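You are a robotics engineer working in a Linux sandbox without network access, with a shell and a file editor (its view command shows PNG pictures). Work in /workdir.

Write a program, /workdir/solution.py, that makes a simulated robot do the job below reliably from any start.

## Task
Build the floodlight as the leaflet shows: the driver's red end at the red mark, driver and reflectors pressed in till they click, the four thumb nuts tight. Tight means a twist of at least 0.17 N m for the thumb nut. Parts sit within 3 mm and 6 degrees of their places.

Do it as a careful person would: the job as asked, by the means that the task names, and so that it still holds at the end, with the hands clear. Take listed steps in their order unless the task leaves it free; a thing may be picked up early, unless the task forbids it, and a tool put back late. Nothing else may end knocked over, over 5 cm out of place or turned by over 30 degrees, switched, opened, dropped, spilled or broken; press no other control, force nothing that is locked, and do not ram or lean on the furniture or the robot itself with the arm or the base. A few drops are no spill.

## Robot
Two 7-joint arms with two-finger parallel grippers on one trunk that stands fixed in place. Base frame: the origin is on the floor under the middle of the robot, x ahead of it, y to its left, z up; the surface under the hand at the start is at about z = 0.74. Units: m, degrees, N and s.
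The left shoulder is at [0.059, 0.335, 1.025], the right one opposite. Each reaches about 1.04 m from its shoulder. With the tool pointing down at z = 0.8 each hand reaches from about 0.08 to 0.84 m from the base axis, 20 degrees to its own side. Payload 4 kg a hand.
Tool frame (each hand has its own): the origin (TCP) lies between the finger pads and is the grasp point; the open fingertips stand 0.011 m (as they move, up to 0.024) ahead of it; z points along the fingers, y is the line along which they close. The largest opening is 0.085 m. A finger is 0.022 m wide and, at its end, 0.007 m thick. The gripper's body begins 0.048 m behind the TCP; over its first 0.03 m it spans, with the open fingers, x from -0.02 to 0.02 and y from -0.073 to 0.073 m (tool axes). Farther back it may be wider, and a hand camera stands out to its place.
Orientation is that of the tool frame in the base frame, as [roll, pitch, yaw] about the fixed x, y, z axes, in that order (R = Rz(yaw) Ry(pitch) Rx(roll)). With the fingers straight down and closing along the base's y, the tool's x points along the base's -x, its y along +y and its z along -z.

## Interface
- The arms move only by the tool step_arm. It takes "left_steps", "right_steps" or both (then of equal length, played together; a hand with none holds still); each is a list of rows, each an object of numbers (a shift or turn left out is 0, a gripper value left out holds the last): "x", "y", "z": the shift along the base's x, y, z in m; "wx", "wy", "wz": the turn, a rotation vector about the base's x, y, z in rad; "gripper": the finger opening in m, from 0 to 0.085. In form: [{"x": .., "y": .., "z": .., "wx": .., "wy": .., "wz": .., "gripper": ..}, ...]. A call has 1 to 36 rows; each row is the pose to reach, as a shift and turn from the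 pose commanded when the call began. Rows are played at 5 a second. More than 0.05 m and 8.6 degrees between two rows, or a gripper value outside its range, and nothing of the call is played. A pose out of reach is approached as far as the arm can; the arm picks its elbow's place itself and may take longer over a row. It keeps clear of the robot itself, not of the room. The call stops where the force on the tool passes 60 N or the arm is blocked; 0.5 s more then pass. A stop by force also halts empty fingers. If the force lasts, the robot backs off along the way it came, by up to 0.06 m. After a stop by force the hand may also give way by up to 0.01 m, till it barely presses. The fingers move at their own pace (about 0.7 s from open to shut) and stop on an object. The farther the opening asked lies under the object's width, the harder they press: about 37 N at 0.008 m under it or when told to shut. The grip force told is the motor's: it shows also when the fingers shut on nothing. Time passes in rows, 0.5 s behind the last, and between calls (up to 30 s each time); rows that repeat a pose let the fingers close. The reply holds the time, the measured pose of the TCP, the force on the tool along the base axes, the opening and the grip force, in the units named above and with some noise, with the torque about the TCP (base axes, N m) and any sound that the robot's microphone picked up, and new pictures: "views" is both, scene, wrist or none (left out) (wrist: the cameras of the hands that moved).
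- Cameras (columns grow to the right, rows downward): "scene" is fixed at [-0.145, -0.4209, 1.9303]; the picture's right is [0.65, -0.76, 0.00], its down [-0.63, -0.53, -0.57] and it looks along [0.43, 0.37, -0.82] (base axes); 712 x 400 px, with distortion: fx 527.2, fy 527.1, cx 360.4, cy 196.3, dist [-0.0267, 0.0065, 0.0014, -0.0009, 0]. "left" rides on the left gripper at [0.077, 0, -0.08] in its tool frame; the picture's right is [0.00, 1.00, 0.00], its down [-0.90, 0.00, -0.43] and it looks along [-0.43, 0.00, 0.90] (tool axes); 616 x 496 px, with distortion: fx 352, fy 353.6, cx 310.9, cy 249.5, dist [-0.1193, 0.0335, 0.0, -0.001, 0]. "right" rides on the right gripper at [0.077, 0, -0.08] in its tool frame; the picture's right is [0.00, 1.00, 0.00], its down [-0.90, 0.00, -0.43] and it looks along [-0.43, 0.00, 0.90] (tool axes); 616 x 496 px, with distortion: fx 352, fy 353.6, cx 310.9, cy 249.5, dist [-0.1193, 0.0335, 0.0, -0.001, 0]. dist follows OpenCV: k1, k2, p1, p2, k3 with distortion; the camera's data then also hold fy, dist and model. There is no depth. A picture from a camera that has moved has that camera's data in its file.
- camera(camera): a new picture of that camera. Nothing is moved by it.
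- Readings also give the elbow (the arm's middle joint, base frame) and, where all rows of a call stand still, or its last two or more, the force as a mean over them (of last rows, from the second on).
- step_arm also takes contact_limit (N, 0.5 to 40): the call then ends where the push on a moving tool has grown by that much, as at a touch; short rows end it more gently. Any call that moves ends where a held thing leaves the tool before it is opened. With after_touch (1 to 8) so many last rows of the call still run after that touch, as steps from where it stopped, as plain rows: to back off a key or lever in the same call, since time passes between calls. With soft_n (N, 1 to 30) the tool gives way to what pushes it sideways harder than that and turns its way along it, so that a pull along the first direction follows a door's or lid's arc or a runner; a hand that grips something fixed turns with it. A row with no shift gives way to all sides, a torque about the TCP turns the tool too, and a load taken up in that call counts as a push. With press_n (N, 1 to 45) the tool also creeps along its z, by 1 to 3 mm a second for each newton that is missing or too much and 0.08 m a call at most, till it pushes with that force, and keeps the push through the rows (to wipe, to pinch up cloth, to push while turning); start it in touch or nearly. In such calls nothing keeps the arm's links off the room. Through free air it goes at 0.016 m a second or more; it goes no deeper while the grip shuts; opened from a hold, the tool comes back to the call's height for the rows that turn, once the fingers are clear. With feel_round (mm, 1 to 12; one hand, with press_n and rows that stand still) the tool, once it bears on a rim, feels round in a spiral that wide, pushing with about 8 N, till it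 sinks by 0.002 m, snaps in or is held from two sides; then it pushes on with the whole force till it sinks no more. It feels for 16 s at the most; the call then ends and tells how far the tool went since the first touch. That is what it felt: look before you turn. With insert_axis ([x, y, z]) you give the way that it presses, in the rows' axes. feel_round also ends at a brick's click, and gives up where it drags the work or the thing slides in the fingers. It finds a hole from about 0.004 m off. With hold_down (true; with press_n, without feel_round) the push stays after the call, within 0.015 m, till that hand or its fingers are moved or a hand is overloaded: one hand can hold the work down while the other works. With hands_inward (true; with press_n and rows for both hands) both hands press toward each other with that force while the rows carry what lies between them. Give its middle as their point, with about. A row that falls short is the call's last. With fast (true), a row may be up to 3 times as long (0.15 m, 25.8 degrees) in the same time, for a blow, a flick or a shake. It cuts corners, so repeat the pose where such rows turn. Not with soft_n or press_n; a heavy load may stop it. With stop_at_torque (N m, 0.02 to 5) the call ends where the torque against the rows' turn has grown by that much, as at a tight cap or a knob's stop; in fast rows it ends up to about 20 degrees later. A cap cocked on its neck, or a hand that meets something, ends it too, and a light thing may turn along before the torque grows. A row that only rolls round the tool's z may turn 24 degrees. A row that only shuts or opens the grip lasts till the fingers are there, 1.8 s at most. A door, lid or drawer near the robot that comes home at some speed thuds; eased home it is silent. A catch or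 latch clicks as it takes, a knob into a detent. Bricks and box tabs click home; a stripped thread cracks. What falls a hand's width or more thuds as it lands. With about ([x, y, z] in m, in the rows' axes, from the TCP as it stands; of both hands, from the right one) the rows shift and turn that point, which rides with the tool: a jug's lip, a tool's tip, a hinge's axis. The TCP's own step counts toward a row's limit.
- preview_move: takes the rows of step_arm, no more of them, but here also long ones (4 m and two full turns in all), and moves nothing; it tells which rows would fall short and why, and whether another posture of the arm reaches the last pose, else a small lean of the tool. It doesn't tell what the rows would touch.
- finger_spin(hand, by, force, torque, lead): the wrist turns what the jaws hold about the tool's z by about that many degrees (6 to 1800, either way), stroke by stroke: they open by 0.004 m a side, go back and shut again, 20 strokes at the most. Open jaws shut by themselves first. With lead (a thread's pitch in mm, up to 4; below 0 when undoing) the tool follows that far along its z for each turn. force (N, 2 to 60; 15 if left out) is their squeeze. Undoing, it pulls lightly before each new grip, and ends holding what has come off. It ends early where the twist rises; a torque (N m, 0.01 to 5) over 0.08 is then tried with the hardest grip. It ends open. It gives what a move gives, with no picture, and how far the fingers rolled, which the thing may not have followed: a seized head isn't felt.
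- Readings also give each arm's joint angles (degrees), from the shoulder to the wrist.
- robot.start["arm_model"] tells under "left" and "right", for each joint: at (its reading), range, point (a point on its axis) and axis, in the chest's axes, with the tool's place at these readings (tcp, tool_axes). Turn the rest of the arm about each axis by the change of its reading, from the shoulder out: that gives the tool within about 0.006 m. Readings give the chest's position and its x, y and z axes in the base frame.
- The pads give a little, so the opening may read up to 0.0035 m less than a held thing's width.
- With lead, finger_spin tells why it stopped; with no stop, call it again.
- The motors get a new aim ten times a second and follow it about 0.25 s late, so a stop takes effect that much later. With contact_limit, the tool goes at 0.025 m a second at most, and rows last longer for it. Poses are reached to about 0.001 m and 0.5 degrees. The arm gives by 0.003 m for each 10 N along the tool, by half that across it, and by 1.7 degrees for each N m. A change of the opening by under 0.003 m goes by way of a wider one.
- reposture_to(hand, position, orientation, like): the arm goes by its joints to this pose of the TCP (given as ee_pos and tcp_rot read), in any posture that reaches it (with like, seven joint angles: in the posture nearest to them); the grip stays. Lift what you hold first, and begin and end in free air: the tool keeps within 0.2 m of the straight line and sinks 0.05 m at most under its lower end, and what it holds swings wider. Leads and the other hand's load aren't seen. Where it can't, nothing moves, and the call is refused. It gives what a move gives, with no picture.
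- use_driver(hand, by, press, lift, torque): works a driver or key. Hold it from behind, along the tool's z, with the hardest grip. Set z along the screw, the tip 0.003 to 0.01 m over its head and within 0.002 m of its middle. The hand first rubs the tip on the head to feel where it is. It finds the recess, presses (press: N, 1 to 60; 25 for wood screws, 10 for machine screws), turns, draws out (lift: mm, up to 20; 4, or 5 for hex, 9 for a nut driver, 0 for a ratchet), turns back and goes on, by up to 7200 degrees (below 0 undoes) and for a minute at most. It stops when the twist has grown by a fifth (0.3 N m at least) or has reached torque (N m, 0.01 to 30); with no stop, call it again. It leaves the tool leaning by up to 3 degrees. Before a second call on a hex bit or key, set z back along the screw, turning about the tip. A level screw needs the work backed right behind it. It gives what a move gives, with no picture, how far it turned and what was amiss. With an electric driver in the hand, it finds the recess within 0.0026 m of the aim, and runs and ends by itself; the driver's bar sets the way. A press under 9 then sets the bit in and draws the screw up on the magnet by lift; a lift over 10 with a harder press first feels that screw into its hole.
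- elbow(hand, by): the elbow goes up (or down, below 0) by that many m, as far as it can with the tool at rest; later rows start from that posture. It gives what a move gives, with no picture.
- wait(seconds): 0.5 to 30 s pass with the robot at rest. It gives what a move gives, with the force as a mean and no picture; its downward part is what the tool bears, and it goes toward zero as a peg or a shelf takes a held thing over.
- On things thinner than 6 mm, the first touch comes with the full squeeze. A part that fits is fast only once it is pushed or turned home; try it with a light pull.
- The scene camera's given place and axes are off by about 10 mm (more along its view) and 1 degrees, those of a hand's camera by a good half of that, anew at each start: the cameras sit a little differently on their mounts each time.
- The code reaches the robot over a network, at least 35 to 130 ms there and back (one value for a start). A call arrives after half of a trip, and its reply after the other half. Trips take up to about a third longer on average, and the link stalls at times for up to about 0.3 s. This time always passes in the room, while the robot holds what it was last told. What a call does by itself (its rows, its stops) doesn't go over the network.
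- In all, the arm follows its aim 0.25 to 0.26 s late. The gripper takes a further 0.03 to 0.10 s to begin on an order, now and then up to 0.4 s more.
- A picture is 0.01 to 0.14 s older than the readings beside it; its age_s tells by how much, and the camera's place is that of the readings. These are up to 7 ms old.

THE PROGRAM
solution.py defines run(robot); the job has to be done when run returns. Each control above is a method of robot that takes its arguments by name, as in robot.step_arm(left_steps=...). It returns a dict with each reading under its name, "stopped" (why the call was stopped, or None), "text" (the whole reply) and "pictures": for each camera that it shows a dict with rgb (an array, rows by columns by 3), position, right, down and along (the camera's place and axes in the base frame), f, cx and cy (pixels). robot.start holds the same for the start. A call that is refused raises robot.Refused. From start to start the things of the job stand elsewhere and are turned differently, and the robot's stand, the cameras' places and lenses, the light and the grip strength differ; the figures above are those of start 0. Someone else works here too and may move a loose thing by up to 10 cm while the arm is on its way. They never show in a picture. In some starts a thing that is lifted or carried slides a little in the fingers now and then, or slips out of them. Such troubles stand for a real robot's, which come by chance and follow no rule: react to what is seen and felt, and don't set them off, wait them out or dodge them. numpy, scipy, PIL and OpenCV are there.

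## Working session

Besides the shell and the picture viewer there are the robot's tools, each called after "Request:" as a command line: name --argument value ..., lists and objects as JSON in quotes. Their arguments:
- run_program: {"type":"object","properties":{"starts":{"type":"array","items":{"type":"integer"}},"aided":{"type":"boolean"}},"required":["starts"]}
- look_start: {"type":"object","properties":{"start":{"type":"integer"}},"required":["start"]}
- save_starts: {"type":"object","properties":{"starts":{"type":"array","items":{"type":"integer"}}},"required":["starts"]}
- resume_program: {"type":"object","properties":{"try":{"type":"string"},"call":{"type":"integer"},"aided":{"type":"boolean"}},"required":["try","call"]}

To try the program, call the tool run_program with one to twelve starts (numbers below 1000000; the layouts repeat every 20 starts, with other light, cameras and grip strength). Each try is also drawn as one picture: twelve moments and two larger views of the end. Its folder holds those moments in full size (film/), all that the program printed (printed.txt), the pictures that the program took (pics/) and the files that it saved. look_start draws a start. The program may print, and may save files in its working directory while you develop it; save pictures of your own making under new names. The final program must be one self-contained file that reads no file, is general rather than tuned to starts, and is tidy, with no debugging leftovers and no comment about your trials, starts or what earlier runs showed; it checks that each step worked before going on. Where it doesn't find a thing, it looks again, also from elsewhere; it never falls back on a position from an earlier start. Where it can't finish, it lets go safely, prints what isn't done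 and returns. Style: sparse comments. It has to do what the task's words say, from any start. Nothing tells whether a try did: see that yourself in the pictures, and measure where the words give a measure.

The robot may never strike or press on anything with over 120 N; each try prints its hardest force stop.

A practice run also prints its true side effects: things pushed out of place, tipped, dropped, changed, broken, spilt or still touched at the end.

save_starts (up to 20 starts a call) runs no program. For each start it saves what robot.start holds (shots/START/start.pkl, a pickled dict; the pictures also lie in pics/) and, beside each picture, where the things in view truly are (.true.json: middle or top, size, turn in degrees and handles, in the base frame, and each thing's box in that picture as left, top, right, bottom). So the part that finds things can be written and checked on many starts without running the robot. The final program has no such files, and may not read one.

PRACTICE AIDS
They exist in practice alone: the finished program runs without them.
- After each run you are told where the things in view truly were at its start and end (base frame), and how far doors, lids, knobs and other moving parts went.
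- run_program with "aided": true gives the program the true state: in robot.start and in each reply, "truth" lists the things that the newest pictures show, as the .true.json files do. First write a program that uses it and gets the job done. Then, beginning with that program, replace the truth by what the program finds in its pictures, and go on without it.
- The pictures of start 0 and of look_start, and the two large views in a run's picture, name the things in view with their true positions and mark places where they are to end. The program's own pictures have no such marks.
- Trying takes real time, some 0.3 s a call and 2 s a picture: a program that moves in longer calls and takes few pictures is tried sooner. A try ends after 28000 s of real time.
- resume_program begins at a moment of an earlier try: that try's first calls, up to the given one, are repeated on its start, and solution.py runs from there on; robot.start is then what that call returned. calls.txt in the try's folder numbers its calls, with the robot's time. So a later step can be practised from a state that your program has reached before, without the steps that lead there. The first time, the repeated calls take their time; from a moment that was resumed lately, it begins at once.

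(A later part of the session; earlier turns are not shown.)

```bash
cd /workdir && cat src/a_geometry.py src/b_shapes.py src/c_vision.py
```

```text
"""Builds the floodlight: driver, LED modules, reflectors, seal, cover, thumb nuts.

Things are located by fitting their edges to the hand cameras' pictures.
Poses are 4x4 matrices; lengths are in m, except in the shape drawings (mm).
"""
import copy
import itertools

import cv2
import numpy as np
from scipy import fft, ndimage, optimize
from scipy.spatial.transform import Rotation

MM = 1e-3
TABLE = 0.74
DOWN = np.diag([-1.0, 1.0, -1.0, 1.0])
inv, norm = np.linalg.inv, np.linalg.norm


# ---------------------------------------------------------------- geometry

def pose(xyz=(0, 0, 0), rotvec=(0, 0, 0)):
    T = np.eye(4)
    T[:3, :3] = Rotation.from_rotvec(rotvec).as_matrix()
    T[:3, 3] = xyz
    return T


def at(x=0.0, y=0.0, z=0.0, yaw=0.0):
    return pose((x, y, z), (0, 0, np.radians(yaw)))


def apply(T, points):
    return np.asarray(points) @ T[:3, :3].T + T[:3, 3]


def rotvec(T):
    return Rotation.from_matrix(T[:3, :3]).as_rotvec()


def twist(T):
    return np.r_[T[:3, 3], rotvec(T)]


def yaw_of(T):
    return np.degrees(np.arctan2(-T[0, 1], T[1, 1]))


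def tilt_of(T):
    return np.degrees(np.arccos(np.clip(T[2, 2], -1, 1)))


def level(T):
    return at(*T[:3, 3], yaw_of(T))


def wrap(angle, period=360.0):
    return (angle + period / 2) % period - period / 2


def apart(A, B):
    return norm(A[:2, 3] - B[:2, 3])


def unit(v):
    return v / np.maximum(norm(v, axis=-1, keepdims=True), 1e-12)


def blocked(eye, points, boxes, slack=1.5 * MM):
    """Tells for each point whether one of the boxes lies between it and the eye."""
    if not len(boxes):
        return np.zeros(len(points), bool)
    way = unit(eye - points)[:, None] + 1e-9
    a, b = (boxes[:, 0] - points[:, None]) / way, (boxes[:, 1] - points[:, None]) / way
    enter, leave = np.minimum(a, b).max(2), np.maximum(a, b).min(2)
    return ((leave > np.maximum(enter, slack)) & (enter < norm(eye - points, axis=1)[:, None])).any(1)


# ---------------------------------------------------------------- shapes (mm)

# An edge's tone weighs R, G, B so that the sum rises toward the inside of its outline.
ANY, LIGHT, DARK = (0, 0, 0), (0.58, 0.58, 0.58), (-0.58, -0.58, -0.58)
RED, BLUE, YELLOW = (1, -0.6, -0.4), (-1, -0.3, 0.6), (0.6, 0.5, -1)


def edge(points, tangents, tone, bulge=0.0, ridge=False):
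    rest = np.tile([*tone, bulge * MM, ridge, 0], (len(points), 1))
    return np.c_[points * MM, np.broadcast_to(tangents, points.shape), rest]


def line(a, b, tone=ANY, step=3.0, bulge=0.0):
    a, b = np.array(a, float), np.array(b, float)
    length = norm(b - a)
    s = np.linspace(1.5, length - 1.5, max(2, round(length / step)))
    return edge(a + np.outer(s, unit(b - a)), unit(b - a), tone, bulge)


def outline(corners, z, tone=ANY, step=3.0):
    return np.vstack([line((*a, z), (*b, z), tone, step) for a, b in zip(corners, corners[1:] + corners[:1])])


def rect(x, y, z, w, h, tone=ANY, step=3.0):
    return outline([(x + i * w / 2, y + j * h / 2) for i, j in ((-1, -1), (1, -1), (1, 1), (-1, 1))], z, tone, step)


def ring(x, y, z, r, tone=ANY, count=24, ridge=False):
    a = np.arange(count) * 2 * np.pi / count
    c, s = np.cos(a), np.sin(a)
    return edge(np.c_[x + r * c, y + r * s, z + 0 * a], np.c_[-s, c, 0 * a], tone, ridge=ridge)


def rod(a, b, r, tone=ANY, step=1.5):
    return np.vstack([line(a, b, tone, step, r), line(b, a, tone, step, r)])


def slab(edges, thickness):
    """Marks a top outline as a plate's: where its side shows, the lower edge counts instead."""
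    edges[:, 11] = thickness * MM
    return edges


def flipped(edges):
    edges[:, 3:6] *= -1
    return edges


def box(x, y, w, h, z0, z1):
    return [(x - w / 2, y - h / 2, z0), (x + w / 2, y + h / 2, z1)]


class Shape:
    """Edges, sight-blocking boxes and colours of a part; the origin is the middle of its underside.

    turns: how many ways round it fits (0 if round). lies: its usual height over the table.
    """

    def __init__(self, name, size, edges, boxes, paint, turns, lies):
        self.name, self.size, self.turns, self.lies = name, np.array(size) * MM, turns, lies * MM
        self.paint = [(colour, rows[:, :3]) for colour, rows in paint]
        self.edges, self.boxes = np.vstack(edges), np.array(boxes, float).reshape(-1, 2, 3) * MM
        self.radius = norm(self.size[:2]) / 2 if turns else self.size[0] / 2


CORNERS = ((1, 1), (-1, -1), (-1, 1), (1, -1))
STUDS = [(86 * i, 61 * j) for i, j in CORNERS]
PADS = [(x, -22) for x in (-50, 0, 50)]
FLOOR, RIM, STUD_TOP, CRADLE_Y = 17.5, 45.5, 63.5, 36.0


def frame_boxes(height):
    return ([box(0, 61 * s, 190, 18, 0, height) for s in (-1, 1)]
            + [box(86 * s, 0, 18, 140, 0, height) for s in (-1, 1)])


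def round_boxes(d, z0, z1):
    return [box(0, 0, d * a, d * b, z0, z1) for a, b in ((1, 0.4), (0.87, 0.68), (0.68, 0.87), (0.4, 1))]


HOUSING = Shape(
    'housing', (190, 140, RIM),
    [rect(0, 0, RIM, 189.5, 139.5, step=4),
     outline([(91.5, -52.5), (91.5, 52.5), (77.5, 52.5), (77.5, 66.5), (-77.5, 66.5), (-77.5, 52.5), (-91.5, 52.5),
              (-91.5, -52.5), (-77.5, -52.5), (-77.5, -66.5), (77.5, -66.5), (77.5, -52.5)], RIM, DARK, 4),
     rect(62.5, CRADLE_Y, FLOOR + 0.6, 15.2, 28.2, RED, 2),
     *[rect(x, y, FLOOR + 0.3, 38, 38, LIGHT) for x, y in PADS],
     *[rect(x, CRADLE_Y, FLOOR + 0.3, 8, 12) for x in (-30, -15, 15, 30)],
     *[rod((x, y, RIM + 4), (x, y, STUD_TOP), 2.9) for x, y in STUDS]],
    [*[box(0, 68.25 * s, 190, 3.5, 0, RIM) for s in (-1, 1)],
     *[box(93.25 * s, 0, 3.5, 140, 0, RIM) for s in (-1, 1)],
     *[box(86.25 * i, 61.25 * j, 17.5, 17.5, 0, RIM) for i, j in CORNERS],
     *[box(50 * s, CRADLE_Y, 4, 32, FLOOR, FLOOR + 10) for s in (-1, 1)]],
    [('red', rect(63.5, CRADLE_Y, FLOOR, 7, 20)), ('grey', rect(0, 0, RIM, 180, 130, step=10))], 1, 0)
DRIVER = Shape(
    'driver', (96, 26, 24),
    [rect(-9, 0, 24, 66, 19.8, BLUE), rect(40, 0, 23.4, 16, 26, RED, 2), rect(-8, 0, 23.4, 80, 25.8)],
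    [box(0, 0, 96, 26, 0, 24)], [('blue', rect(-9, 0, 24, 61, 16)), ('red', rect(40, 0, 24, 8, 16))], 1, 4)
MODULE = Shape(
    'LED module', (40, 40, 8),
    [slab(rect(0, 0, 8, 40, 40), 8), ring(0, 0, 11, 8.25, YELLOW, 32),
     *[ring(14.5 * s, 14.5 * s, 7.9, 2.7, DARK, 14) for s in (-1, 1)]],
    [box(0, 0, 40, 40, 0, 8)], [('yellow', ring(0, 0, 11, 5)), ('warm', ring(0, 0, 8, 15))], 2, 14)
CUP = Shape(
    'reflector', (42, 42, 19),
    [ring(0, 0, 19, 20.4, LIGHT, 72, ridge=True), ring(0, 0, 3, 10.8, count=16)],
    round_boxes(38, 14, 18), [('grey', ring(0, 0, 17, 17))], 0, 3)
NUT = Shape(
    'thumb nut', (25, 25, 16),
    [ring(0, 0, 16, 5, YELLOW), ring(0, 0, 15.8, 3.4, DARK, 16), ring(0, 0, 15, 12.15, count=36)],
    round_boxes(23, 4, 14), [('brass', ring(0, 0, 16, 4.2)), ('dark', ring(0, 0, 16, 9.5))], 0, 3)
SEAL = Shape(
    'seal frame', (190, 140, 5),
    [slab(rect(0, 0, 5, 190, 140, step=4), 5), slab(flipped(rect(0, 0, 5, 154, 104, step=4)), 5)],
    frame_boxes(5), [('dark', rect(0, 0, 5, 172, 122, step=8)), ('ground', rect(0, 0, 5, 130, 80, step=8))], 2, 18)
COVER = Shape(
    'cover', (190, 140, 6),
    [slab(rect(0, 0, 6, 189.6, 139.6, step=4), 6), flipped(rect(0, 0, 5.8, 154, 104, YELLOW, 4)),
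     *[ring(x, y, 6, 3.7, DARK, 14) for x, y in STUDS], slab(rect(0, 0, 40, 46, 14), 9)],
    frame_boxes(6), [('yellow', rect(0, 0, 6, 172, 122, step=8))], 2, 16)


# ---------------------------------------------------------------- pictures

def finger_boxes(gap):
    g = gap / MM / 2
    tip = fingertip(gap) / MM
    parts = ((g - 1, g + 9, 12.5, tip - 40, tip + 0.5), (g, g + 15, 12, tip - 40, tip - 14),
             (g - 1, g + 22, 16, tip - 60, tip - 34), (max(0, g - 8), 72, 21, -70, tip - 50))
    return np.array([[(-x, min(s * a, s * b), z0), (x, max(s * a, s * b), z1)]
                     for a, b, x, z0, z1 in parts for s in (-1, 1)]) * MM


def fingertip(gap):
    """How far the fingertips stand ahead of the TCP at this opening."""
    return np.interp(gap, (0, 0.025, 0.04, 0.06, 0.085), (0.024, 0.0237, 0.0225, 0.019, 0.011))


def sample(image, uv):
    uv = np.asarray(uv, np.float32)
    out = cv2.remap(image, uv.reshape(len(uv), -1, 2), None, cv2.INTER_LINEAR, borderMode=cv2.BORDER_REPLICATE)
    return out.reshape(uv.shape[:-1] + image.shape[2:])


class Shot:
    """A hand camera's picture; its pose follows the camera's current mount estimate."""

    def __init__(self, picture, arm):
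        self.arm, self.gap = arm, arm.gap
        self.rgb = cv2.GaussianBlur(np.asarray(picture['rgb'], np.float32), (0, 0), 0.6)
        self.focal = np.array([picture['f'], picture.get('fy', picture['f'])])
        self.centre = np.array([picture['cx'], picture['cy']])
        self.dist = np.array(picture.get('dist', np.zeros(5)), float)
        self.given = camera_pose(picture)
        self.tool = self.given @ inv(arm.mount)

    @property
    def pose(self):
        return self.given @ self.arm.mount_error

    def pixels(self, local):
        depth = np.maximum(local[..., 2], 1e-3)
        a, b = np.clip(local[..., 0] / depth, -2, 2), np.clip(local[..., 1] / depth, -2, 2)
        k1, k2, p1, p2, k3 = self.dist
        r = a * a + b * b
        s = 1 + r * (k1 + r * (k2 + r * k3))
        return np.stack([a * s + 2 * p1 * a * b + p2 * (r + 2 * a * a),
                         b * s + p1 * (r + 2 * b * b) + 2 * p2 * a * b], -1) * self.focal + self.centre

    def project(self, points):
        return self.pixels(apply(inv(self.pose), points))

    def inside(self, uv, margin=4):
        return ((uv > margin) & (uv < np.array(self.rgb.shape[1::-1]) - 1 - margin)).all(-1)

    def plan(self, corner, cell, size, z):
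        """The picture laid onto a level grid at height z (rows along x), and where that is valid."""
        grid = np.array([[0, cell, corner[0]], [cell, 0, corner[1]], [0, 0, z], [0, 0, 1]])
        K = np.array([[self.focal[0], 0, self.centre[0]], [0, self.focal[1], self.centre[1]], [0, 0, 1]])
        maps = cv2.initUndistortRectifyMap(K, self.dist, np.eye(3), inv(inv(self.pose)[:3] @ grid), size[::-1], cv2.CV_32FC1)
        clear = np.ones(self.rgb.shape[:2], np.uint8)
        for corners in finger_boxes(self.gap):
            uv = self.project(apply(self.tool, list(itertools.product(*corners.T))))
            cv2.fillConvexPoly(clear, cv2.convexHull(uv.astype(np.int32)), 0)
        soft = cv2.GaussianBlur(self.rgb, (0, 0), 0.4 * cell * self.focal[0] / (self.pose[2, 3] - z))
        return cv2.remap(soft, *maps, cv2.INTER_LINEAR), cv2.remap(clear, *maps, cv2.INTER_NEAREST) > 0


def coloured(rgb, colour):
    r, g, b = np.moveaxis(rgb + 3, -1, 0)
    tests = {
        'red': lambda: (np.maximum(g, b) < 0.72 * r) & (abs(g - b) < 0.14 * r),
        'blue': lambda: (r < 0.75 * b) & (g < 0.86 * b),
        'yellow': lambda: (np.minimum(r, g) - b > 0.3 * np.maximum(r, g)) & (g > 0.68 * r),
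        'brass': lambda: (b < 0.9 * g) & (r > 0.95 * g),
        'warm': lambda: (r > 1.02 * b) & (r >= 0.98 * g),
        'grey': lambda: (r > 0.86 * g) & (b > 0.87 * r),
        'dark': lambda: (r > 0.86 * g) & (b > 0.87 * r) & (g < 150),
        'green': lambda: (r < 0.86 * g) & (b < 1.25 * g),
        'wood': lambda: (b < 0.85 * r) & (g > 0.62 * r) & (b > 0.52 * g),
        'ground': lambda: coloured(rgb, 'green') | coloured(rgb, 'wood')}
    return tests[colour]()


def camera_pose(picture):
    axes = np.column_stack([picture[k] for k in ('right', 'down', 'along')])
    return pose(picture['position'], Rotation.from_matrix(axes).as_rotvec())


class Thing:
    def __init__(self, shape, where):
        self.shape, self.pose = shape, where
        self.seat = None  # its pose in the housing, once it is built in


def in_sight(shot, thing, points, others):
    """Indices of those of the thing's points that nothing known hides in the shot."""
    world = apply(thing.pose, points)
    local = apply(inv(shot.pose), world)
    keep = np.flatnonzero(shot.inside(shot.pixels(local)) & (local[:, 2] > 0.03))
    covers = [(shot.tool, finger_boxes(shot.gap)), (thing.pose, thing.shape.boxes)]
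    covers += [(o.pose, o.shape.boxes) for o in others
               if o is not thing and apart(o.pose, thing.pose) < o.shape.radius + thing.shape.radius + 0.05]
    for where, boxes in covers:
        if len(keep):
            T = inv(where)
            keep = keep[~blocked(apply(T, shot.pose[:3, 3]), apply(T, world[keep]), boxes)]
    return keep


def paint_match(shot, thing, others=()):
    """The share of the thing's worst-matching colour that the shot shows where it should be."""
    shares = []
    for colour, points in thing.shape.paint:
        seen = points[in_sight(shot, thing, points, others)]
        if len(seen) > 3:
            shares.append(coloured(sample(shot.rgb, shot.project(apply(thing.pose, seen))), colour).mean())
    return min(shares, default=0.0)


def visible_edges(shot, thing, others):
    """The thing's edge points that the shot can show: camera coordinates, pixels, normals and rows."""
    edges = thing.shape.edges
    to_camera = inv(shot.pose) @ thing.pose
    eye = inv(to_camera)[:3, 3]
    points, along = edges[:, :3].copy(), edges[:, 3:6]
    points += edges[:, 9:10] * unit(np.cross(along, eye - points))
    side_shows = np.sum(np.cross(along, (0, 0, 1)) * (eye - points), 1) > 0
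    points[:, 2] -= edges[:, 11] * side_shows
    local = apply(to_camera, points)
    uv = shot.pixels(local)
    keep = in_sight(shot, thing, points, others)
    step = unit(shot.pixels(local[keep] + 1e-4 * along[keep] @ to_camera[:3, :3].T) - uv[keep])
    return local[keep], uv[keep], np.c_[step[:, 1], -step[:, 0]], edges[keep]


def find_edges(shot, uv, normal, edges, reach):
    """Searches along each normal; gives the offset of the best edge (px) and its strength."""
    offsets = np.arange(-np.ceil(reach) - 2.5, np.ceil(reach) + 2.6, 0.5)
    line_uv = uv[:, None] + offsets[:, None] * normal[:, None]
    aside = np.c_[-normal[:, 1], normal[:, 0]][:, None]
    profile = sum(sample(shot.rgb, line_uv + k * aside) for k in (-1.2, 0, 1.2)) / 3
    slope = (profile[:, 6:-2] - profile[:, 2:-6]) / 2
    crest = (2 * profile[:, 4:-4] - profile[:, 8:] - profile[:, :-8]) / 4
    tone = edges[:, None, 6:9]
    signed = np.sum(np.where(edges[:, None, 10:11] > 0, crest, slope) * tone, 2)
    response = np.where(tone.any(2), signed, norm(slope, axis=2))
    before, here, after = response[:, :-2], response[:, 1:-1], response[:, 2:]
    offsets = offsets[5:-5]
    merit = np.sqrt(np.maximum(here, 0)) * ((here >= before) & (here > after)) * np.exp(-(offsets / reach) ** 2)
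    pick = np.arange(len(uv)), merit.argmax(1)
    a, b, c = before[pick], here[pick], after[pick]
    shift = np.clip(0.25 * (c - a) / np.maximum(2 * b - a - c, 1e-6), -0.25, 0.25)
    return offsets[pick[1]] + shift, np.where(merit[pick] > 0, b, 0)


def adjust(shots, things, freedom, reaches, others=(), cameras=()):
    """Moves the things (and the mounts of the given cameras) till their edges match the shots.

    freedom: the expected error of each thing along and about its own axes (mm, degrees).
    reaches: how far edges are sought in each round (mm). Gives (share, count) of matching points per thing.
    """
    first = [t.pose.copy() for t in things]
    scale = np.repeat([MM, np.pi / 180], 3)
    stiffness = np.concatenate([np.asarray(freedom) * scale] * len(things)
                               + [np.repeat([6.0, 0.7], 3) * scale] * len(cameras)) ** -2.0
    for reach in reaches:
        H = np.diag(stiffness)
        g = -stiffness * np.concatenate([twist(inv(a) @ t.pose) for a, t in zip(first, things)]
                                        + [twist(c.mount_error) for c in cameras])
        tally = np.zeros((len(things), 2))
        for (i, thing), shot in itertools.product(enumerate(things), shots):
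            local, uv, normal, edges = visible_edges(shot, thing, others)
            if len(uv) < 8:
                continue
            span = max(2.0, reach * MM * shot.focal[0] / np.median(local[:, 2]))
            miss, strength = find_edges(shot, uv, normal, edges, span)
            weight = np.clip((strength - 1.5) / 8, 0, 1) / (1 + (miss / (0.3 * span)) ** 2)
            tally[i] += np.sum((strength > 2.5) & (abs(miss) < 1.0)), len(uv)
            rise = np.column_stack([np.sum((shot.pixels(local + d) - uv) * normal, 1) for d in np.eye(3) * 1e-5]) / 1e-5
            to_thing = inv(thing.pose) @ shot.pose
            turned = rise @ to_thing[:3, :3].T
            J, index = np.c_[turned, np.cross(apply(to_thing, local), turned)], np.arange(6) + 6 * i
            if shot.arm in cameras:
                J = np.c_[J, -rise, -np.cross(local, rise)]
                index = np.r_[index, np.arange(6) + 6 * (len(things) + cameras.index(shot.arm))]
            H[np.ix_(index, index)] += J.T @ (J * weight[:, None])
            g[index] += J.T @ (weight * miss)
        steps = [pose(s[:3], s[3:]) for s in np.linalg.solve(H, g).reshape(-1, 6)]
        for thing, step in zip(things, steps):
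            thing.pose = thing.pose @ step
        for camera, step in zip(cameras, steps[len(things):]):
            camera.mount_error = camera.mount_error @ step
    return [(good / max(seen, 1), int(good)) for good, seen in tally]
```

```bash
cd /workdir && cat src/d_search.py src/e_arm.py src/f_bench.py
```

```text
# ---------------------------------------------------------------- finding things

def direction_field(plan, valid):
    """Edge directions as complex numbers of doubled angle and a length of at most 1."""
    slope = (cv2.Sobel(plan, cv2.CV_32F, 0, 1) + 1j * cv2.Sobel(plan, cv2.CV_32F, 1, 0)) / 8
    return (slope ** 2).sum(2) / ((abs(slope) ** 2).sum(2) + 40) * ndimage.binary_erosion(valid, iterations=2)


def scan(shots, shape, near=None, radius=0.02):
    """Slides the shape's outline and colours over each shot; gives (score, shot, pose), best first."""
    cell = float(np.clip(shape.radius / 25, 1.4 * MM, 3 * MM))
    half = np.full(2, radius + shape.radius + 0.01) if near is not None else np.array([0.27, 0.35])
    size = tuple(fft.next_fast_len(int(2 * h / cell)) for h in half)
    base = TABLE + shape.lies if near is None else near[2, 3]
    flat = shape.edges[shape.edges[:, 5] == 0]
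    high = flat[:, 2] > flat[:, 2].min() + 0.01
    layers = [(None, rows[:, :3], -(rows[:, 3] + 1j * rows[:, 4]) ** 2 / len(flat))
              for rows in (flat[high], flat[~high]) if len(rows) > len(flat) / 4]
    layers += [(colour, points, np.full(len(points), 0.4 / len(points) / len(shape.paint))) for colour, points in shape.paint]
    corners, spectra = [], []
    for shot in shots:
        eye, ahead = shot.pose[:3, 3], shot.pose[:3, :3] @ (0, -0.17, 1)
        middle = (eye + ahead * (base - eye[2]) / ahead[2]) if near is None else near[:3, 3]
        corners.append(middle[:2] - np.array(size) * cell / 2)
        plans = [shot.plan(corners[-1], cell, size, base + points[:, 2].mean()) for _, points, _ in layers]
        spectra.append([fft.fft2((coloured(plan, colour) & valid if colour else direction_field(plan, valid)).astype(np.complex64))
                        for (plan, valid), (colour, _, _) in zip(plans, layers)])
    best, best_yaw = np.zeros((2, len(shots), *size), np.float32)
    for yaw in np.arange(0, 360 / shape.turns, np.degrees(2.6 * cell / shape.radius)) if shape.turns else [0]:
        kernels = []
        for colour, points, values in layers:
            kernel = np.zeros(size, np.complex64)
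            cells = np.round(apply(at(yaw=yaw), points)[:, :2] / cell).astype(int)
            np.add.at(kernel, tuple(cells.T), values * (1 if colour else np.exp(2j * np.radians(yaw))))
            kernels.append(fft.fft2(kernel).conj())
        for k, spectrum in enumerate(spectra):
            score = fft.ifft2(sum(s * kernel for s, kernel in zip(spectrum, kernels))).real
            best_yaw[k][score > best[k]] = yaw
            best[k] = np.maximum(best[k], score)
    hits = []
    for shot, corner, score, yaws in zip(shots, corners, best, best_yaw):
        peaks = (score == ndimage.maximum_filter(score, int(shape.radius / cell))) & (score > 0.4)
        for i, j in np.argwhere(peaks):
            where = at(*(corner + cell * np.array([i, j])), base, float(yaws[i, j]))
            if near is None or apart(where, near) < radius:
                hits.append((float(score[i, j]), shot, where))
    return sorted(hits, key=lambda hit: -hit[0])


def best_fit(shots, thing, guesses, freedom, reaches, others=()):
    """Fits the thing from each guess and keeps the pose that matches most edge points."""
    results = []
    for guess in guesses:
        thing.pose = guess
        results.append((*adjust(shots, [thing], freedom, reaches, others)[0], thing.pose))
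    share, points, thing.pose = max(results, key=lambda r: r[0] * r[1])
    return share, points


def leanings(where, degrees, count=6):
    return [where] + [where @ pose(rotvec=np.radians(degrees) * np.array([np.cos(a), np.sin(a), 0]))
                      for a in np.arange(count) * 2 * np.pi / count]


def find(shots, shape, count, others=(), near=None, radius=0.02):
    """Up to count things of this shape that are not among the others already."""
    found, tried = [], []
    for score, shot, where in scan(shots, shape, near, radius):
        taken = found + [o for o in others if o.shape is shape]
        if any(apart(where, t.pose) < 0.7 * shape.size[1] for t in taken) or sum(apart(where, T) < 0.01 for T in tried) > 2:
            continue
        tried.append(where)
        thing = Thing(shape, where)
        share, points = best_fit([shot], thing, [where], (8, 8, 8, 1, 1, 6), (3, 3, 2, 2, 1, 1), others)
        if shape in (COVER, SEAL) and share < 0.8:
            share, points = best_fit([shot], thing, leanings(thing.pose, 8), (8, 8, 8, 4, 4, 6), (4, 3, 3, 2, 2, 1, 1), others)
        painted = paint_match(shot, thing, others) > 0.4 or min(share, score) > 0.78
        if share > 0.5 and points > min(0.25 * len(shape.edges), 150) and painted:
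            adjust([s for s in shots if s.arm is shot.arm], [thing], (3, 3, 6, 1, 1, 3), (2, 2, 1), others)
            found.append(thing)
        LOG('   cand', shape.name, round(score, 2), shot.n, thing.pose[:3, 3] * 1000, round(share, 2), points, round(paint_match(shot, thing, others), 2), thing in found)
        if len(found) == count or len(tried) > 6 * count + 6:
            break
    return found


def calibrate(arm, shots, anchors, things):
    """Finds how the hand camera really sits, from shots of the same things from all sides."""
    sightings = []
    for k, anchor in enumerate(anchors):
        marks = anchor.shape.edges[::len(anchor.shape.edges) // 6, :3]
        for shot in shots:
            for seen in find([shot], anchor.shape, 1, near=anchor.pose, radius=0.03):
                turn = yaw_of(anchor.pose) - yaw_of(seen.pose)
                same_way = at(yaw=turn - wrap(turn, 360 / anchor.shape.turns))
                sightings.append((k, marks, shot, shot.project(apply(seen.pose @ same_way, marks))))
    if len({id(s[2]) for s in sightings}) < 4:
        raise Trouble(f'too few views to calibrate the {arm.side} camera')
    scale = np.tile(np.repeat([6 * MM, 0.012], 3), len(anchors) + 1)

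    def corrections(x):
        return [pose(s[:3], s[3:]) for s in (x * scale).reshape(-1, 6)]

    def misses(x):
        *shifts, error = corrections(x)
        return np.concatenate([x] + [(s.pixels(apply(inv(s.given @ error) @ anchors[k].pose @ shifts[k], marks)) - uv).ravel()
                                     for k, marks, s, uv in sightings])

    *shifts, arm.mount_error = corrections(optimize.least_squares(misses, 0 * scale, loss='soft_l1').x)
    for anchor, shift in zip(anchors, shifts):
        anchor.pose = anchor.pose @ shift
    LOG('init', arm.side, len(sightings), twist(arm.mount_error) * 1000)
    adjust(shots, anchors, (5, 5, 5, 0.3, 0.3, 3), (2, 1, 1), things, [arm])
    LOG('fine', arm.side, len(sightings), twist(arm.mount_error) * 1000)


# ---------------------------------------------------------------- arms

class Trouble(Exception):
    """A step did not work out."""


class Arm:
    def __init__(self, robot, side):
        self.robot, self.side, self.sign = robot, side, 1 if side == 'left' else -1
        model = robot.start['arm_model'][side]
        points = np.array(model['point'])
        upper, fore = norm(points[3] - points[1]), norm(points[5] - points[3])
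        self.shoulder = points[1] + robot.start['chest position']
        self.hand_length = norm(points[5] - model['tcp'])
        self.far, self.near = np.sqrt(upper ** 2 + fore ** 2 + 2 * upper * fore * np.cos(np.radians(model['range'][3])))
        self.read(robot.start)
        self.mount = inv(self.pose) @ camera_pose(robot.start['pictures'][side])
        self.mount_error = np.eye(4)
        self.rest = at(self.shoulder[0] + 0.26, self.shoulder[1] + 0.26 * self.sign, TABLE + 0.32) @ DOWN

    def read(self, reply):
        def get(name):
            return reply[f'{self.side}_{name}']
        self.pose = pose(get('ee_pos'), Rotation.from_euler('xyz', get('tcp_rot'), degrees=True).as_rotvec())
        self.gap, self.force = get('finger_gap'), np.array(get('ft_force'))
        self.roll = get('joint angles')[6]
        return reply

    def margin(self, T):
        """How far inside the arm's reach this tool pose lies."""
        d = norm(T[:3, 3] - self.hand_length * T[:3, 2] - self.shoulder)
        return min(d - self.near, self.far - d)

    def bearing(self, T):
        return np.degrees(np.arctan2(T[1, 3] - self.shoulder[1], T[0, 3] - self.shoulder[0]))

    def wind(self, T):
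        """How far the wrist is wound up from facing away from the shoulder; 180 is mid-range."""
        return 160 + wrap(self.sign * (yaw_of(T) - self.bearing(T)) - 160)

    def path(self, goal, step=0.04, start=None):
        """Poses on the way to the goal, turning the way round that the wrist allows."""
        if start is None:
            start = self.pose
            wound = 180 - self.roll + wrap(self.wind(start) - 180 + self.roll)
        else:
            wound = self.wind(start)
        turn = wrap(yaw_of(goal) - yaw_of(start))
        if abs(turn) > 12 or apart(start, goal) > 0.08:
            turn = self.sign * (self.wind(goal) - wound) + self.bearing(goal) - self.bearing(start)
        lean0, lean1 = (rotvec(at(yaw=-yaw_of(T)) @ T @ DOWN) for T in (start, goal))
        shift = goal[:3, 3] - start[:3, 3]
        count = int(max(norm(shift) / step, np.hypot(turn, np.degrees(norm(lean1 - lean0))) / 7.5)) + 1
        poses = []
        for u in np.arange(1, count + 1) / count:
            T = at(*(start[:3, 3] + u * shift), yaw_of(start) + u * turn)
            T = T @ pose(rotvec=lean0 + u * (lean1 - lean0)) @ DOWN
            wrist = T[:3, 3] - self.hand_length * T[:3, 2] - self.shoulder
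            lack = np.sqrt(max(0, (self.near + 0.02) ** 2 - wrist[2] ** 2)) - norm(wrist[:2])
            T[:2, 3] += unit(wrist[:2]) * np.clip(lack, 0, 0.5 * min(u, 1 - u) * norm(shift))
            poses.append(T)
        return poses

    def play(self, poses, gripper=None, **options):
        """Runs through the poses; the reply's 'stopped' tells of a touch."""
        origin = self.pose
        for first in range(0, len(poses), 36):
            part = poses[first:first + 36]
            moves = [np.r_[T[:3, 3] - origin[:3, 3], rotvec(T @ inv(origin))].tolist() for T in part]
            rows = [dict(zip(('x', 'y', 'z', 'wx', 'wy', 'wz'), move)) for move in moves]
            if gripper is not None:
                rows[0]['gripper'] = float(np.clip(gripper, 0, 0.085))
            reply = self.read(self.robot.step_arm(**{f'{self.side}_steps': rows}, **options))
            if reply['stopped']:
                break
            if 'out of reach' in reply['text']:
                raise Trouble(f'the {self.side} arm fell short of a pose')
            origin = part[-1]
        return reply

    def move(self, goal, gripper=None, step=0.04):
        poses = self.path(goal, step)
        reply = self.play(poses + poses[-1:] * 2, gripper)
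        if reply['stopped']:
            raise Trouble(f'the {self.side} arm was stopped: {reply["stopped"]}')

    def settle(self, goal, within=0.2 * MM):
        """Works off the joints' friction till the tool stands at the goal."""
        for _ in range(7):
            miss = twist(inv(goal) @ self.pose)
            if norm(miss[:2]) < within and abs(miss[2]) < 2 * within and norm(miss[3:]) < 13 * within:
                return
            self.move(goal, step=0.01)

    def feel(self, goal, limit, step=1 * MM):
        """Goes toward the goal till the push has grown by the limit; tells whether it touched."""
        poses = self.path(goal, step)
        return bool(self.play(poses + poses[-1:], contact_limit=limit)['stopped'])

    def press(self, force, rows=6, **options):
        return self.play([self.pose] * rows, press_n=force, **options)

    def grip(self, gap):
        self.play([self.pose] * 3, gap)

    def shoot(self):
        return Shot(self.robot.camera(camera=self.side)['pictures'][self.side], self)

    def viewpoint(self, point, distance, wind, lean=0.0):
        """The tool pose that points the camera at the point."""
        T = at(yaw=self.bearing(at(*point)) + self.sign * wind) @ pose(rotvec=(0, -np.radians(lean), 0)) @ DOWN
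        T[:3, 3] = point - apply(T @ self.mount, (0, -0.12 * distance, distance))
        return T


# ---------------------------------------------------------------- the bench

def hand_points(gap):
    """Points on the outside of the hand, in the tool frame."""
    g, tip = gap / MM / 2, fingertip(gap) / MM
    half = [(x, y, z) for x in (-11, 0, 11) for y, z in ((g, tip), (g + 7, tip), (g + 14, tip - 16), (g + 20, tip - 38))]
    half += [(20, 70, tip - 62), (-20, 70, tip - 62), (102, 15, -85), (80, 15, -72), (-60, 20, -80), (80, 45, -140)]
    return np.array([(x, s * y, z) for x, y, z in half for s in (-1, 1)]) * MM


def hull_points(shape):
    return np.array([(x, y, 0) for x in (-0.5, 0, 0.5) for y in (-0.5, 0, 0.5)]) * shape.size


class Ground:
    """A map of the bench: the boards' rims, and what stands there besides the job's things."""

    CORNER, CELL, SIZE = np.array([0.1, -0.9]), 0.004, (225, 450)

    def __init__(self, shots, things):
        seen, green, wood = np.zeros((3, *self.SIZE))
        for shot in shots:
            plan, valid = shot.plan(self.CORNER, self.CELL, self.SIZE, TABLE + 0.004)
            seen += valid
            green += valid & coloured(plan, 'green')
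            wood += valid & coloured(plan, 'wood')
        self.cells = np.dstack([*(np.indices(self.SIZE) * self.CELL + self.CORNER[:, None, None]), np.full(self.SIZE, TABLE)])
        known = np.any([distance_to(t, self.cells) < 0.025 for t in things], 0)
        bare = ndimage.binary_opening(green + wood > 0, iterations=2)
        front = np.flatnonzero((bare & (green > 0)).sum(1) > 40)[0]
        strange = ~bare & ~known & (seen > 0)
        strange[:front + 12] = False
        strange = ndimage.binary_opening(strange, np.ones((11, 11)))
        boards = ndimage.binary_opening(ndimage.binary_fill_holes(wood > green), iterations=2)
        rims = boards & ~ndimage.binary_erosion(boards)
        spread = ndimage.distance_transform_edt
        self.to_strange = (spread(~strange) - spread(strange)) * self.CELL
        self.to_rim = spread(~rims) * self.CELL
        self.flat = (spread(ndimage.binary_closing(bare | known, iterations=2)) * self.CELL > 0.06) & (self.to_rim > 0.025)

    def clearance(self, points):
        cells = tuple(np.clip(((points[:, :2] - self.CORNER) / self.CELL).round().astype(int), 0, np.array(self.SIZE) - 1).T)
        height = points[:, 2] - TABLE
        # Strange things count as 85 mm high at their edge and as rising inward like the leaflet.
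        tall = np.maximum(self.to_strange[cells] - 0.012 + 0.45 * np.maximum(0, height - 0.085), height - 0.28)
        return min(tall.min(), np.maximum(self.to_rim[cells] - 0.003, 3 * (height - 0.010)).min())


def distance_to(thing, points):
    local, size = apply(inv(thing.pose), points), thing.shape.size
    if thing.shape.name == HOUSING.name:  # with its bracket and studs
        local, size = local - (0, 0.014, 0), np.array([0.206, 0.168, max(size[2], STUD_TOP * MM)])
    if thing.shape.turns:
        aside = np.max(abs(local[..., :2]) - size[:2] / 2, -1)
    else:
        aside = norm(local[..., :2], axis=-1) - size[0] / 2
    return np.maximum(aside, local[..., 2] - size[2])


def joined(whole, part, seat):
    """The whole's shape with the part built in at its seat."""
    edges = part.edges.copy()
    edges[:, :3], edges[:, 3:6] = apply(seat, edges[:, :3]), edges[:, 3:6] @ seat[:3, :3].T
    shape = copy.copy(whole)
    covered = blocked(np.array([0, 0, 10.0]), apply(inv(seat), whole.edges[:, :3]), part.boxes + np.outer((-1, 1), (MM, MM, 0)))
    shape.edges = np.vstack([whole.edges[~covered], edges])
    shape.boxes = np.vstack([whole.boxes, part.boxes + seat[:3, 3]])
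    shape.size = np.r_[whole.size[:2], max(whole.size[2], seat[2, 3] + part.size[2])]
    if part is COVER:
        shape.paint = [(colour, apply(seat, points)) for colour, points in part.paint]
    return shape
```

```bash
cd /workdir && cat src/g_job.py src/z_log.py build.sh
```

```text
# ---------------------------------------------------------------- the job

class Step:
    """One picture of the leaflet: the part, its seats in the housing and how it is held.

    width: what the fingers close on. tips: the fingertips' height over the part's underside.
    spare: the room beside each open finger. entry: how far over its seat the part meets its guides.
    """

    def __init__(self, shape, seats, width, tips, spare, entry, holds=((0, 0, 0),), ways=(0, 180)):
        self.shape, self.ways = shape, ways
        self.width, self.entry, self.opening = width * MM, entry * MM, (width + 2 * spare) * MM
        self.seats = [at(*np.array(seat) * MM) for seat in seats]
        self.holds = [at(x * MM, y * MM, tips * MM + fingertip(self.width), yaw) @ DOWN for x, y, yaw in holds]


STEPS = [
    Step(DRIVER, [(0, CRADLE_Y, FLOOR + 0.3)], 26, 7, 6, 11, ((0, 0, 0), (0, 0, 180)), ways=(0,)),
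    Step(MODULE, [(x, y, FLOOR + 0.3) for x, y in PADS], 40, 1.5, 6, 11),
    Step(CUP, [(x, y, FLOOR + 8.3) for x, y in PADS], 42, 8, 6, 4),
    Step(SEAL, [(0, 0, RIM)], 18, -2, 5, 18, ((0, 61, 0), (0, 61, 180))),
    Step(COVER, [(0, 0, RIM + 5)], 14, 22, 8, 13),
    Step(NUT, [(x, y, RIM + 11) for x, y in STUDS], 25, 5, 6, 7, ways=range(0, 360, 30))]
CRUISE = TABLE + 0.078  # the lowest point of the hand and its load while they travel


def raised(T, height):
    return at(z=height) @ T


class Builder:
    def __init__(self, robot):
        self.robot = robot
        self.left, self.right = self.arms = [Arm(robot, 'left'), Arm(robot, 'right')]
        self.housing = self.ground = self.held = self.in_hand = None
        self.loose, self.built = [], []

    # ---- looking

    def things(self):
        return [self.housing, *self.loose]

    def use(self, arm):
        """Gets the other arm out of the way."""
        other = self.left if arm is self.right else self.right
        if apart(other.pose, other.rest) > 0.02:
            self.travel(other, other.rest)

    def overview(self, arm, shift=0.0):
        self.use(arm)
        far, near = (0.52, 0.2) if arm is self.left else (-0.4, -0.08)
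        shots = []
        for x, y in ((0.38, far), (0.57, far), (0.57, near), (0.38, near)):
            self.travel(arm, at(x, y + shift, TABLE + 0.33, 500 * abs(shift) * arm.sign) @ DOWN)
            shots.append(arm.shoot())
        return shots

    def survey(self):
        for arm in self.arms:
            arm.move(raised(arm.pose, max(0, TABLE + 0.32 - arm.pose[2, 3])))
        shots = {arm: self.overview(arm) for arm in (self.right, self.left)}
        self.housing, = find(shots[self.left], HOUSING, 1)
        modules = find(shots[self.right], MODULE, 3)
        everything = shots[self.left] + shots[self.right]
        self.take_stock(everything)
        self.ground = Ground(everything, self.things())
        for arm, anchors in ((self.left, [self.housing]), (self.right, modules)):
            self.use(arm)
            middle = np.r_[np.mean([t.pose[:2, 3] for t in anchors], 0), TABLE + 0.025]
            for wind, lean, distance in ((0, 15, 0.22), (90, -20, 0.22), (180, 0, 0.2), (270, 12, 0.22), (130, 0, 0.17)):
                views = [arm.viewpoint(middle, distance + d, wind + w, lean * k)
                         for k in (1, 0) for d in (0, 0.04) for w in (0, 30, -30)]
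                for view in views:
                    if arm.margin(view) > 0.015 and self.clearance(view, arm.gap) > 0.015:
                        self.travel(arm, view)
                        shots[arm].append(arm.shoot())
                        break
            calibrate(arm, shots[arm], anchors, anchors)
        self.take_stock(everything)
        self.ground = Ground(everything, self.things())

    def take_stock(self, shots):
        self.loose = []
        for step in STEPS:
            count = len(step.seats) - sum(t.shape is step.shape for t in self.built)
            if count:
                self.loose += find(shots, step.shape, count, self.things() + self.built)

    def track_housing(self, shots):
        """Updates where the housing stands from close shots; tells whether it matched."""
        before = self.housing.pose
        share, points = adjust(shots, [self.housing], (2, 2, 0.15, 0.03, 0.03, 1), (2, 1.5, 1, 0.7), self.things())[0]
        LOG('  housing', round(share, 2), points, twist(inv(before) @ self.housing.pose) * 1000)
        if share < 0.4 or points < 60:
            self.housing.pose = before
            return False
        for thing in self.built:
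            thing.pose = self.housing.pose @ thing.seat
        return True

    def track_held(self, shot):
        """Updates how the held part sits in the fingers."""
        thing, before = self.held, self.in_hand
        guess = shot.tool @ self.in_hand
        share, points = best_fit([shot], thing, [guess], (4, 1, 3, 1.5, 6, 1.5), (2, 1.5, 1, 0.7, 0.5))
        if share < 0.55:
            guesses = [shot.tool @ pose((x, 0, z), (0, a, 0)) @ self.in_hand
                       for x in (0, -0.005, 0.005) for z in (0, 0.005) for a in (0, -0.2, 0.2)]
            share, points = best_fit([shot], thing, guesses, (4, 1, 4, 2, 8, 2), (3, 2, 1.5, 1, 0.7, 0.5))
        self.in_hand = inv(shot.tool) @ thing.pose
        LOG('  held', shot.n, round(share, 2), points, twist(inv(before) @ self.in_hand) * 1000)
        if share < 0.4:
            raise Trouble(f'the {thing.shape.name} is not seen in the fingers')

    # ---- moving

    def clearance(self, tool, gap, ignore=()):
        points = apply(tool, hand_points(gap))
        if self.held:
            points = np.vstack([points, apply(tool @ self.in_hand, hull_points(self.held.shape))])
        nearest = [distance_to(t, points).min() for t in self.things() if t is not self.held and t not in ignore]
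        return min(nearest + [self.ground.clearance(points)])

    def aloft(self, tool):
        """The tool pose lifted, if need be, till the hand and its load clear the work."""
        points = [(0, 0, 0.024)] + (list(apply(self.in_hand, hull_points(self.held.shape))) if self.held else [])
        top = max(CRUISE, TABLE + self.housing.shape.size[2] + 0.012)
        return raised(tool, max(0, top - apply(tool, points)[:, 2].min()))

    def travel(self, arm, goal, gripper=None):
        """Rises clear, then goes to the goal by the way with enough room."""
        if self.ground is None:
            return arm.move(goal, gripper)
        start = self.aloft(arm.pose)
        inward = [np.eye(4), at(-0.08), at(-0.15, 0, 0.04), at(-0.1, 0, 0.12)]
        routes = [[start, self.aloft(goal)]]
        for shift in inward[1:]:
            ends = [shift @ T if arm.margin(shift @ T) > 0.03 else T for T in routes[0]]
            routes.append([start, *ends, routes[0][1]])
        best = None
        for route in routes:
            poses = arm.path(route[0], 0.015) if start[2, 3] > arm.pose[2, 3] + MM else []
            for a, b in zip(route, route[1:]):
                poses += arm.path(b, 0.03, a)
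            room = min(min(self.clearance(T, arm.gap, self.things()), arm.margin(T) + 0.01) for T in poses if T[2, 3] >= min(start[2, 3], route[-1][2, 3]) - MM)
            if best is None or room > best[0] + 0.003:
                best = room, poses
            if room > 0.015:
                break
        poses = best[1] + arm.path(goal, 0.015, best[1][-1])
        if arm.play(poses + poses[-1:], gripper)['stopped']:
            raise Trouble(f'the {arm.side} arm was stopped on its way')

    def strain(self, arm, tool, gap, ignore):
        """How awkward a working pose is; infinite if out of reach."""
        margin = min(arm.margin(tool), arm.margin(raised(tool, 0.08)))
        if margin < 0.006:
            return np.inf
        room = self.clearance(tool, gap, ignore)
        return (max(0, 1 - margin / 0.05) * 2 + max(0, abs(arm.wind(tool) - 150) - 120) / 30
                + abs(arm.wind(tool) - 120) / 400 + 3 * max(0, 1 - room / 0.012) ** 2)

    def pick_options(self, arm, step, thing):
        turns = np.arange(0, 360, 360 / (thing.shape.turns or 24))
        return [(self.strain(arm, thing.pose @ at(yaw=turn) @ hold, step.opening, [thing]), turn, k)
                for turn in turns for k, hold in enumerate(step.holds)]

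    def place_option(self, arm, step, seat, hold):
        return min((self.strain(arm, self.housing.pose @ seat @ at(yaw=way) @ hold, step.opening, [self.housing]), way)
                   for way in step.ways)

    def choose(self, step, seat, things, arms):
        """The easiest (cost, arm, thing, turn, hold) that takes one of the things to the seat."""
        options = []
        for arm in arms:
            placing = [self.place_option(arm, step, seat, hold)[0] for hold in step.holds]
            options += [(cost + placing[k], arm, thing, turn, step.holds[k])
                        for thing in things for cost, turn, k in self.pick_options(arm, step, thing)]
        return min(options, key=lambda option: option[0])

    # ---- picking

    def pick(self, arm, step, seat, thing):
        self.use(arm)
        _, _, _, turn, hold = self.choose(step, seat, [thing], [arm])
        over = self.aloft(level(thing.pose) @ at(yaw=turn) @ hold)
        if step.shape in (SEAL, COVER):
            over = raised(over, 0.03)
        views = [raised(over, 0.02) @ at(x, y) for x, y in ((-0.06, 0), (0, 0.06), (0, -0.06), (0.04, 0))]
        shots = []
        for view in [v for v in views if arm.margin(v) > 0.01 and self.clearance(v, 0.085) > 0.01][:1] + [over]:
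            self.travel(arm, view, step.opening)
            shots.append(arm.shoot())
        others = [t for t in self.things() + self.built if t is not thing]
        seen = find(shots[-1:], thing.shape, 1, others, thing.pose)
        if not seen:
            raise Trouble(f'the {thing.shape.name} is no longer where it was')
        share, points = best_fit(shots, thing, [thing.pose] + leanings(seen[0].pose, 12), (4, 4, 4, 8, 8, 4), (2, 1.5, 1, 1, 0.7), others)
        LOG('  seen', round(share, 2), points, thing.pose[:3, 3] * 1000, round(yaw_of(thing.pose), 1), 'tilt', round(tilt_of(thing.pose), 1), TRUE(shots[-1], thing))
        if tilt_of(thing.pose) < 0.06 / thing.shape.radius:
            thing.pose = level(thing.pose)
        cost, _, _, turn, hold = self.choose(step, seat, [thing], [arm])
        thing.pose = thing.pose @ at(yaw=turn)
        grasp = thing.pose @ hold
        LOG('  grasp cost', round(cost, 2), 'wind', round(arm.wind(grasp)), 'room', round(self.clearance(grasp, step.opening, [thing]), 3))
        before = grasp @ at(z=-(thing.shape.size[2] + fingertip(step.opening) - hold[2, 3] + 0.006))
        self.travel(arm, before)
        arm.settle(before, 0.5 * MM)
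        if arm.feel(grasp, 6, 3 * MM):
            raise Trouble(f'the fingers met something over the {thing.shape.name}')
        arm.settle(grasp, 0.3 * MM)
        arm.grip(step.width - 0.009)
        LOG('  gap', arm.gap, arm.force)
        if not -0.005 < arm.gap - step.width < 0.003:
            raise Trouble(f'the fingers did not close on the {thing.shape.name}')
        self.held, self.in_hand = thing, inv(hold)
        arm.move(raised(arm.pose, 0.02), step=0.005)

    # ---- fitting

    def line_up(self, arm, step, seat):
        """Brings the held part just over its seat; gives the tool pose that seats it."""
        seat = seat @ at(yaw=self.place_option(arm, step, seat, inv(self.in_hand))[1])
        self.travel(arm, self.aloft(raised(self.housing.pose @ seat @ inv(self.in_hand), 0.05)))
        for height in (step.entry + 0.012, step.entry + 0.003, step.entry + 0.003):
            shot = arm.shoot()
            self.track_held(shot)
            if not self.track_housing([shot]) and height > step.entry + 0.01:
                raise Trouble('the housing is no longer where it was')
            goal = self.housing.pose @ seat @ inv(self.in_hand)
            LOG('  off', twist(inv(self.housing.pose @ seat) @ self.held.pose) * 1000)
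            arm.settle(raised(goal, height))
        return goal

    def seat_part(self, arm, step, goal):
        def say(tag, reply=None):
            LOG('  ' + tag, twist(inv(goal) @ arm.pose) * 1000, arm.force, arm.gap, EXTRA(reply))
        say('over')
        say('feel %s' % arm.feel(raised(goal, -0.001), 4))
        say('press', arm.press(6))
        if step.shape in (DRIVER, CUP):
            for force in (10, 15, 20, 25, 30):
                reply = arm.press(force)
                say('press %d' % force, reply)
                if 'click' in reply['text']:
                    break
        if step.shape is NUT:
            for _ in range(3):
                say('spin', arm.read(self.robot.finger_spin(hand=arm.side, by=720, torque=0.22, lead=1)))
                self.track_held(arm.shoot())
        self.track_held(arm.shoot())

    def let_go(self, arm, step):
        arm.press(1, 4)
        arm.grip(step.width + 0.009)
        self.held = None
        arm.move(self.aloft(raised(arm.pose, 0.06)), step=0.012)

    def check_seat(self, arm, step, seat, thing):
        shots = [arm.shoot()]
        thing.pose = self.housing.pose @ seat
        self.track_housing(shots)
        share, points = best_fit(shots, thing, [self.housing.pose @ seat], (2, 2, 2, 2, 2, 2), (2, 1.5, 1, 0.7), self.things())
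        LOG('  seated', round(share, 2), points, twist(inv(self.housing.pose @ seat) @ thing.pose) * 1000, TRUE(shots[-1], thing))
        thing.seat = level(inv(self.housing.pose) @ thing.pose)
        self.loose.remove(thing)
        self.built.append(thing)
        self.housing.shape = joined(self.housing.shape, thing.shape, thing.seat)

    def fit(self, step, seat):
        if step.shape is CUP:
            module = min((t for t in self.built if t.shape is MODULE), key=lambda t: apart(t.seat, seat))
            seat = at(*module.seat[:2, 3], seat[2, 3])
        cost, arm, thing, _, _ = self.choose(step, seat, [t for t in self.loose if t.shape is step.shape], self.arms)
        LOG(step.shape.name, arm.side, round(cost, 2), CALLS(self))
        self.pick(arm, step, seat, thing)
        goal = self.line_up(arm, step, seat)
        self.seat_part(arm, step, goal)
        self.let_go(arm, step)
        self.check_seat(arm, step, seat, thing)

    def build(self):
        self.survey()
        for step in STEPS:
            for seat in step.seats:
                if not any(t.shape is step.shape and apart(t.seat, seat) < 0.01 for t in self.built):
                    self.fit(step, seat)


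def run(robot):
    Builder(robot).build()


import pickle as _pk
_N = [0]
_shoot = Arm.shoot
def _logged_shoot(self, tag='s'):
    o = self.robot.camera(camera=self.side)
    d = dict(o['pictures'][self.side]); d['truth'] = o.get('truth'); d['read'] = {self.side + '_finger_gap': self.gap}
    d['side'] = self.side; d['mount'] = self.mount; d['err'] = self.mount_error
    _N[0] += 1
    e = dict(d); e['rgb'] = cv2.imencode('.png', d['rgb'])[1]
    _pk.dump(e, open(f'v{_N[0]:03d}_{self.side}.pkl', 'wb'))
    s = Shot(d, self); s.n = _N[0]; s.truth = d['truth']
    return s
Arm.shoot = _logged_shoot
np.set_printoptions(suppress=True, linewidth=170, precision=1)
def LOG(*a): print(*a)
def EXTRA(reply):
    if not reply: return ''
    return [l for l in reply['text'].split('\n') if not l.startswith(('t:', 'left_', 'right_', 'chest')) and 'joints allow' not in l]
_NAMES = {'housing': 'floodlight housing', 'LED module': 'led module', 'seal frame': 'seal frame', 'cover': 'glazed cover', 'driver': 'led driver', 'reflector': 'reflector cup', 'thumb nut': 'thumb nut'}
def TRUE(shot, thing):
    T = [t for t in shot.truth or [] if t['name'] == _NAMES[thing.shape.name]]
    if not T: return ''
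    t = min(T, key=lambda t: norm(t['centre'][:2] - thing.pose[:2, 3]))
    return 'true', t['centre'], t['yaw'], t['tilt'], t['foot_top_z']
class _Counted:
    def __init__(s, r): s._r = r; s.start = r.start; s.Refused = r.Refused; s.n = 0; s.f = open('calls_full.txt', 'w')
    def __getattr__(s, k):
        def call(**kw):
            o = getattr(s._r, k)(**kw); s.n += 1
            if k != 'camera':
                h = kw.get('hand') or ('left' if 'left_steps' in kw else 'right')
                print(s.n, o['t'], k, h, {a: (len(b) if a.endswith('steps') else b) for a, b in kw.items()}, *[o[h + '_' + x] for x in ('ee_pos', 'tcp_rot', 'ft_force', 'moment', 'finger_gap', 'gripper_force', 'joint angles')], o['stopped'], EXTRA(o), file=s.f, flush=True)
                if (o['stopped'] and 'contact_limit' not in kw) or 'reach' in o['text'] or 'sound' in o['text']: print('  !!', s.n, o['stopped'], EXTRA(o))
            return o
        return call
_STATE = None
def CALLS(b):
    import base64, zlib
    names = {id(v): k for k, v in globals().items() if isinstance(v, Shape)}
    st = dict(arms=[(a.mount, a.mount_error) for a in b.arms], H=b.housing.pose, loose=[(names[id(t.shape)], t.pose) for t in b.loose], built=[(names[id(t.shape)], t.seat) for t in b.built],
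              ground={k: v.astype(np.float16) if v.dtype != bool else v for k, v in b.ground.__dict__.items()})
    open(f'state{b.robot.n}.txt', 'w').write(base64.b64encode(zlib.compress(_pk.dumps(st))).decode())
    return f'call {b.robot.n}'
def _restore(b):
    import base64, zlib
    st = _pk.loads(zlib.decompress(base64.b64decode(_STATE)))
    for a, (m, e) in zip(b.arms, st['arms']): a.mount, a.mount_error = m, e
    b.housing = Thing(HOUSING, st['H']); b.loose = [Thing(globals()[n], p) for n, p in st['loose']]
    for n, seat in st['built']:
        t = Thing(globals()[n], st['H'] @ seat); t.seat = seat; b.built.append(t); b.housing.shape = joined(b.housing.shape, t.shape, seat)
    b.ground = Ground.__new__(Ground); b.ground.__dict__ = {k: v.astype(float) if v.dtype != bool else v for k, v in st['ground'].items()}
_run = run
def run(robot):
    if _STATE: Builder.survey = _restore
    _run(_Counted(robot))
#!/bin/bash
# build.sh [statefile [extra.py]]: dev build with logging; "final": clean build
cd /workdir
if [ "$1" = final ]; then cat src/[a-y]_*.py | grep -v -E '^\s*LOG\(' > solution.py
else cat src/[a-z]_*.py > solution.py
  if [ -n "$1" ]; then echo "_STATE = '$(cat $1)'" >> solution.py; fi
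  if [ -n "$2" ]; then cat $2 >> solution.py; fi
fi
python3 -m py_compile solution.py
```

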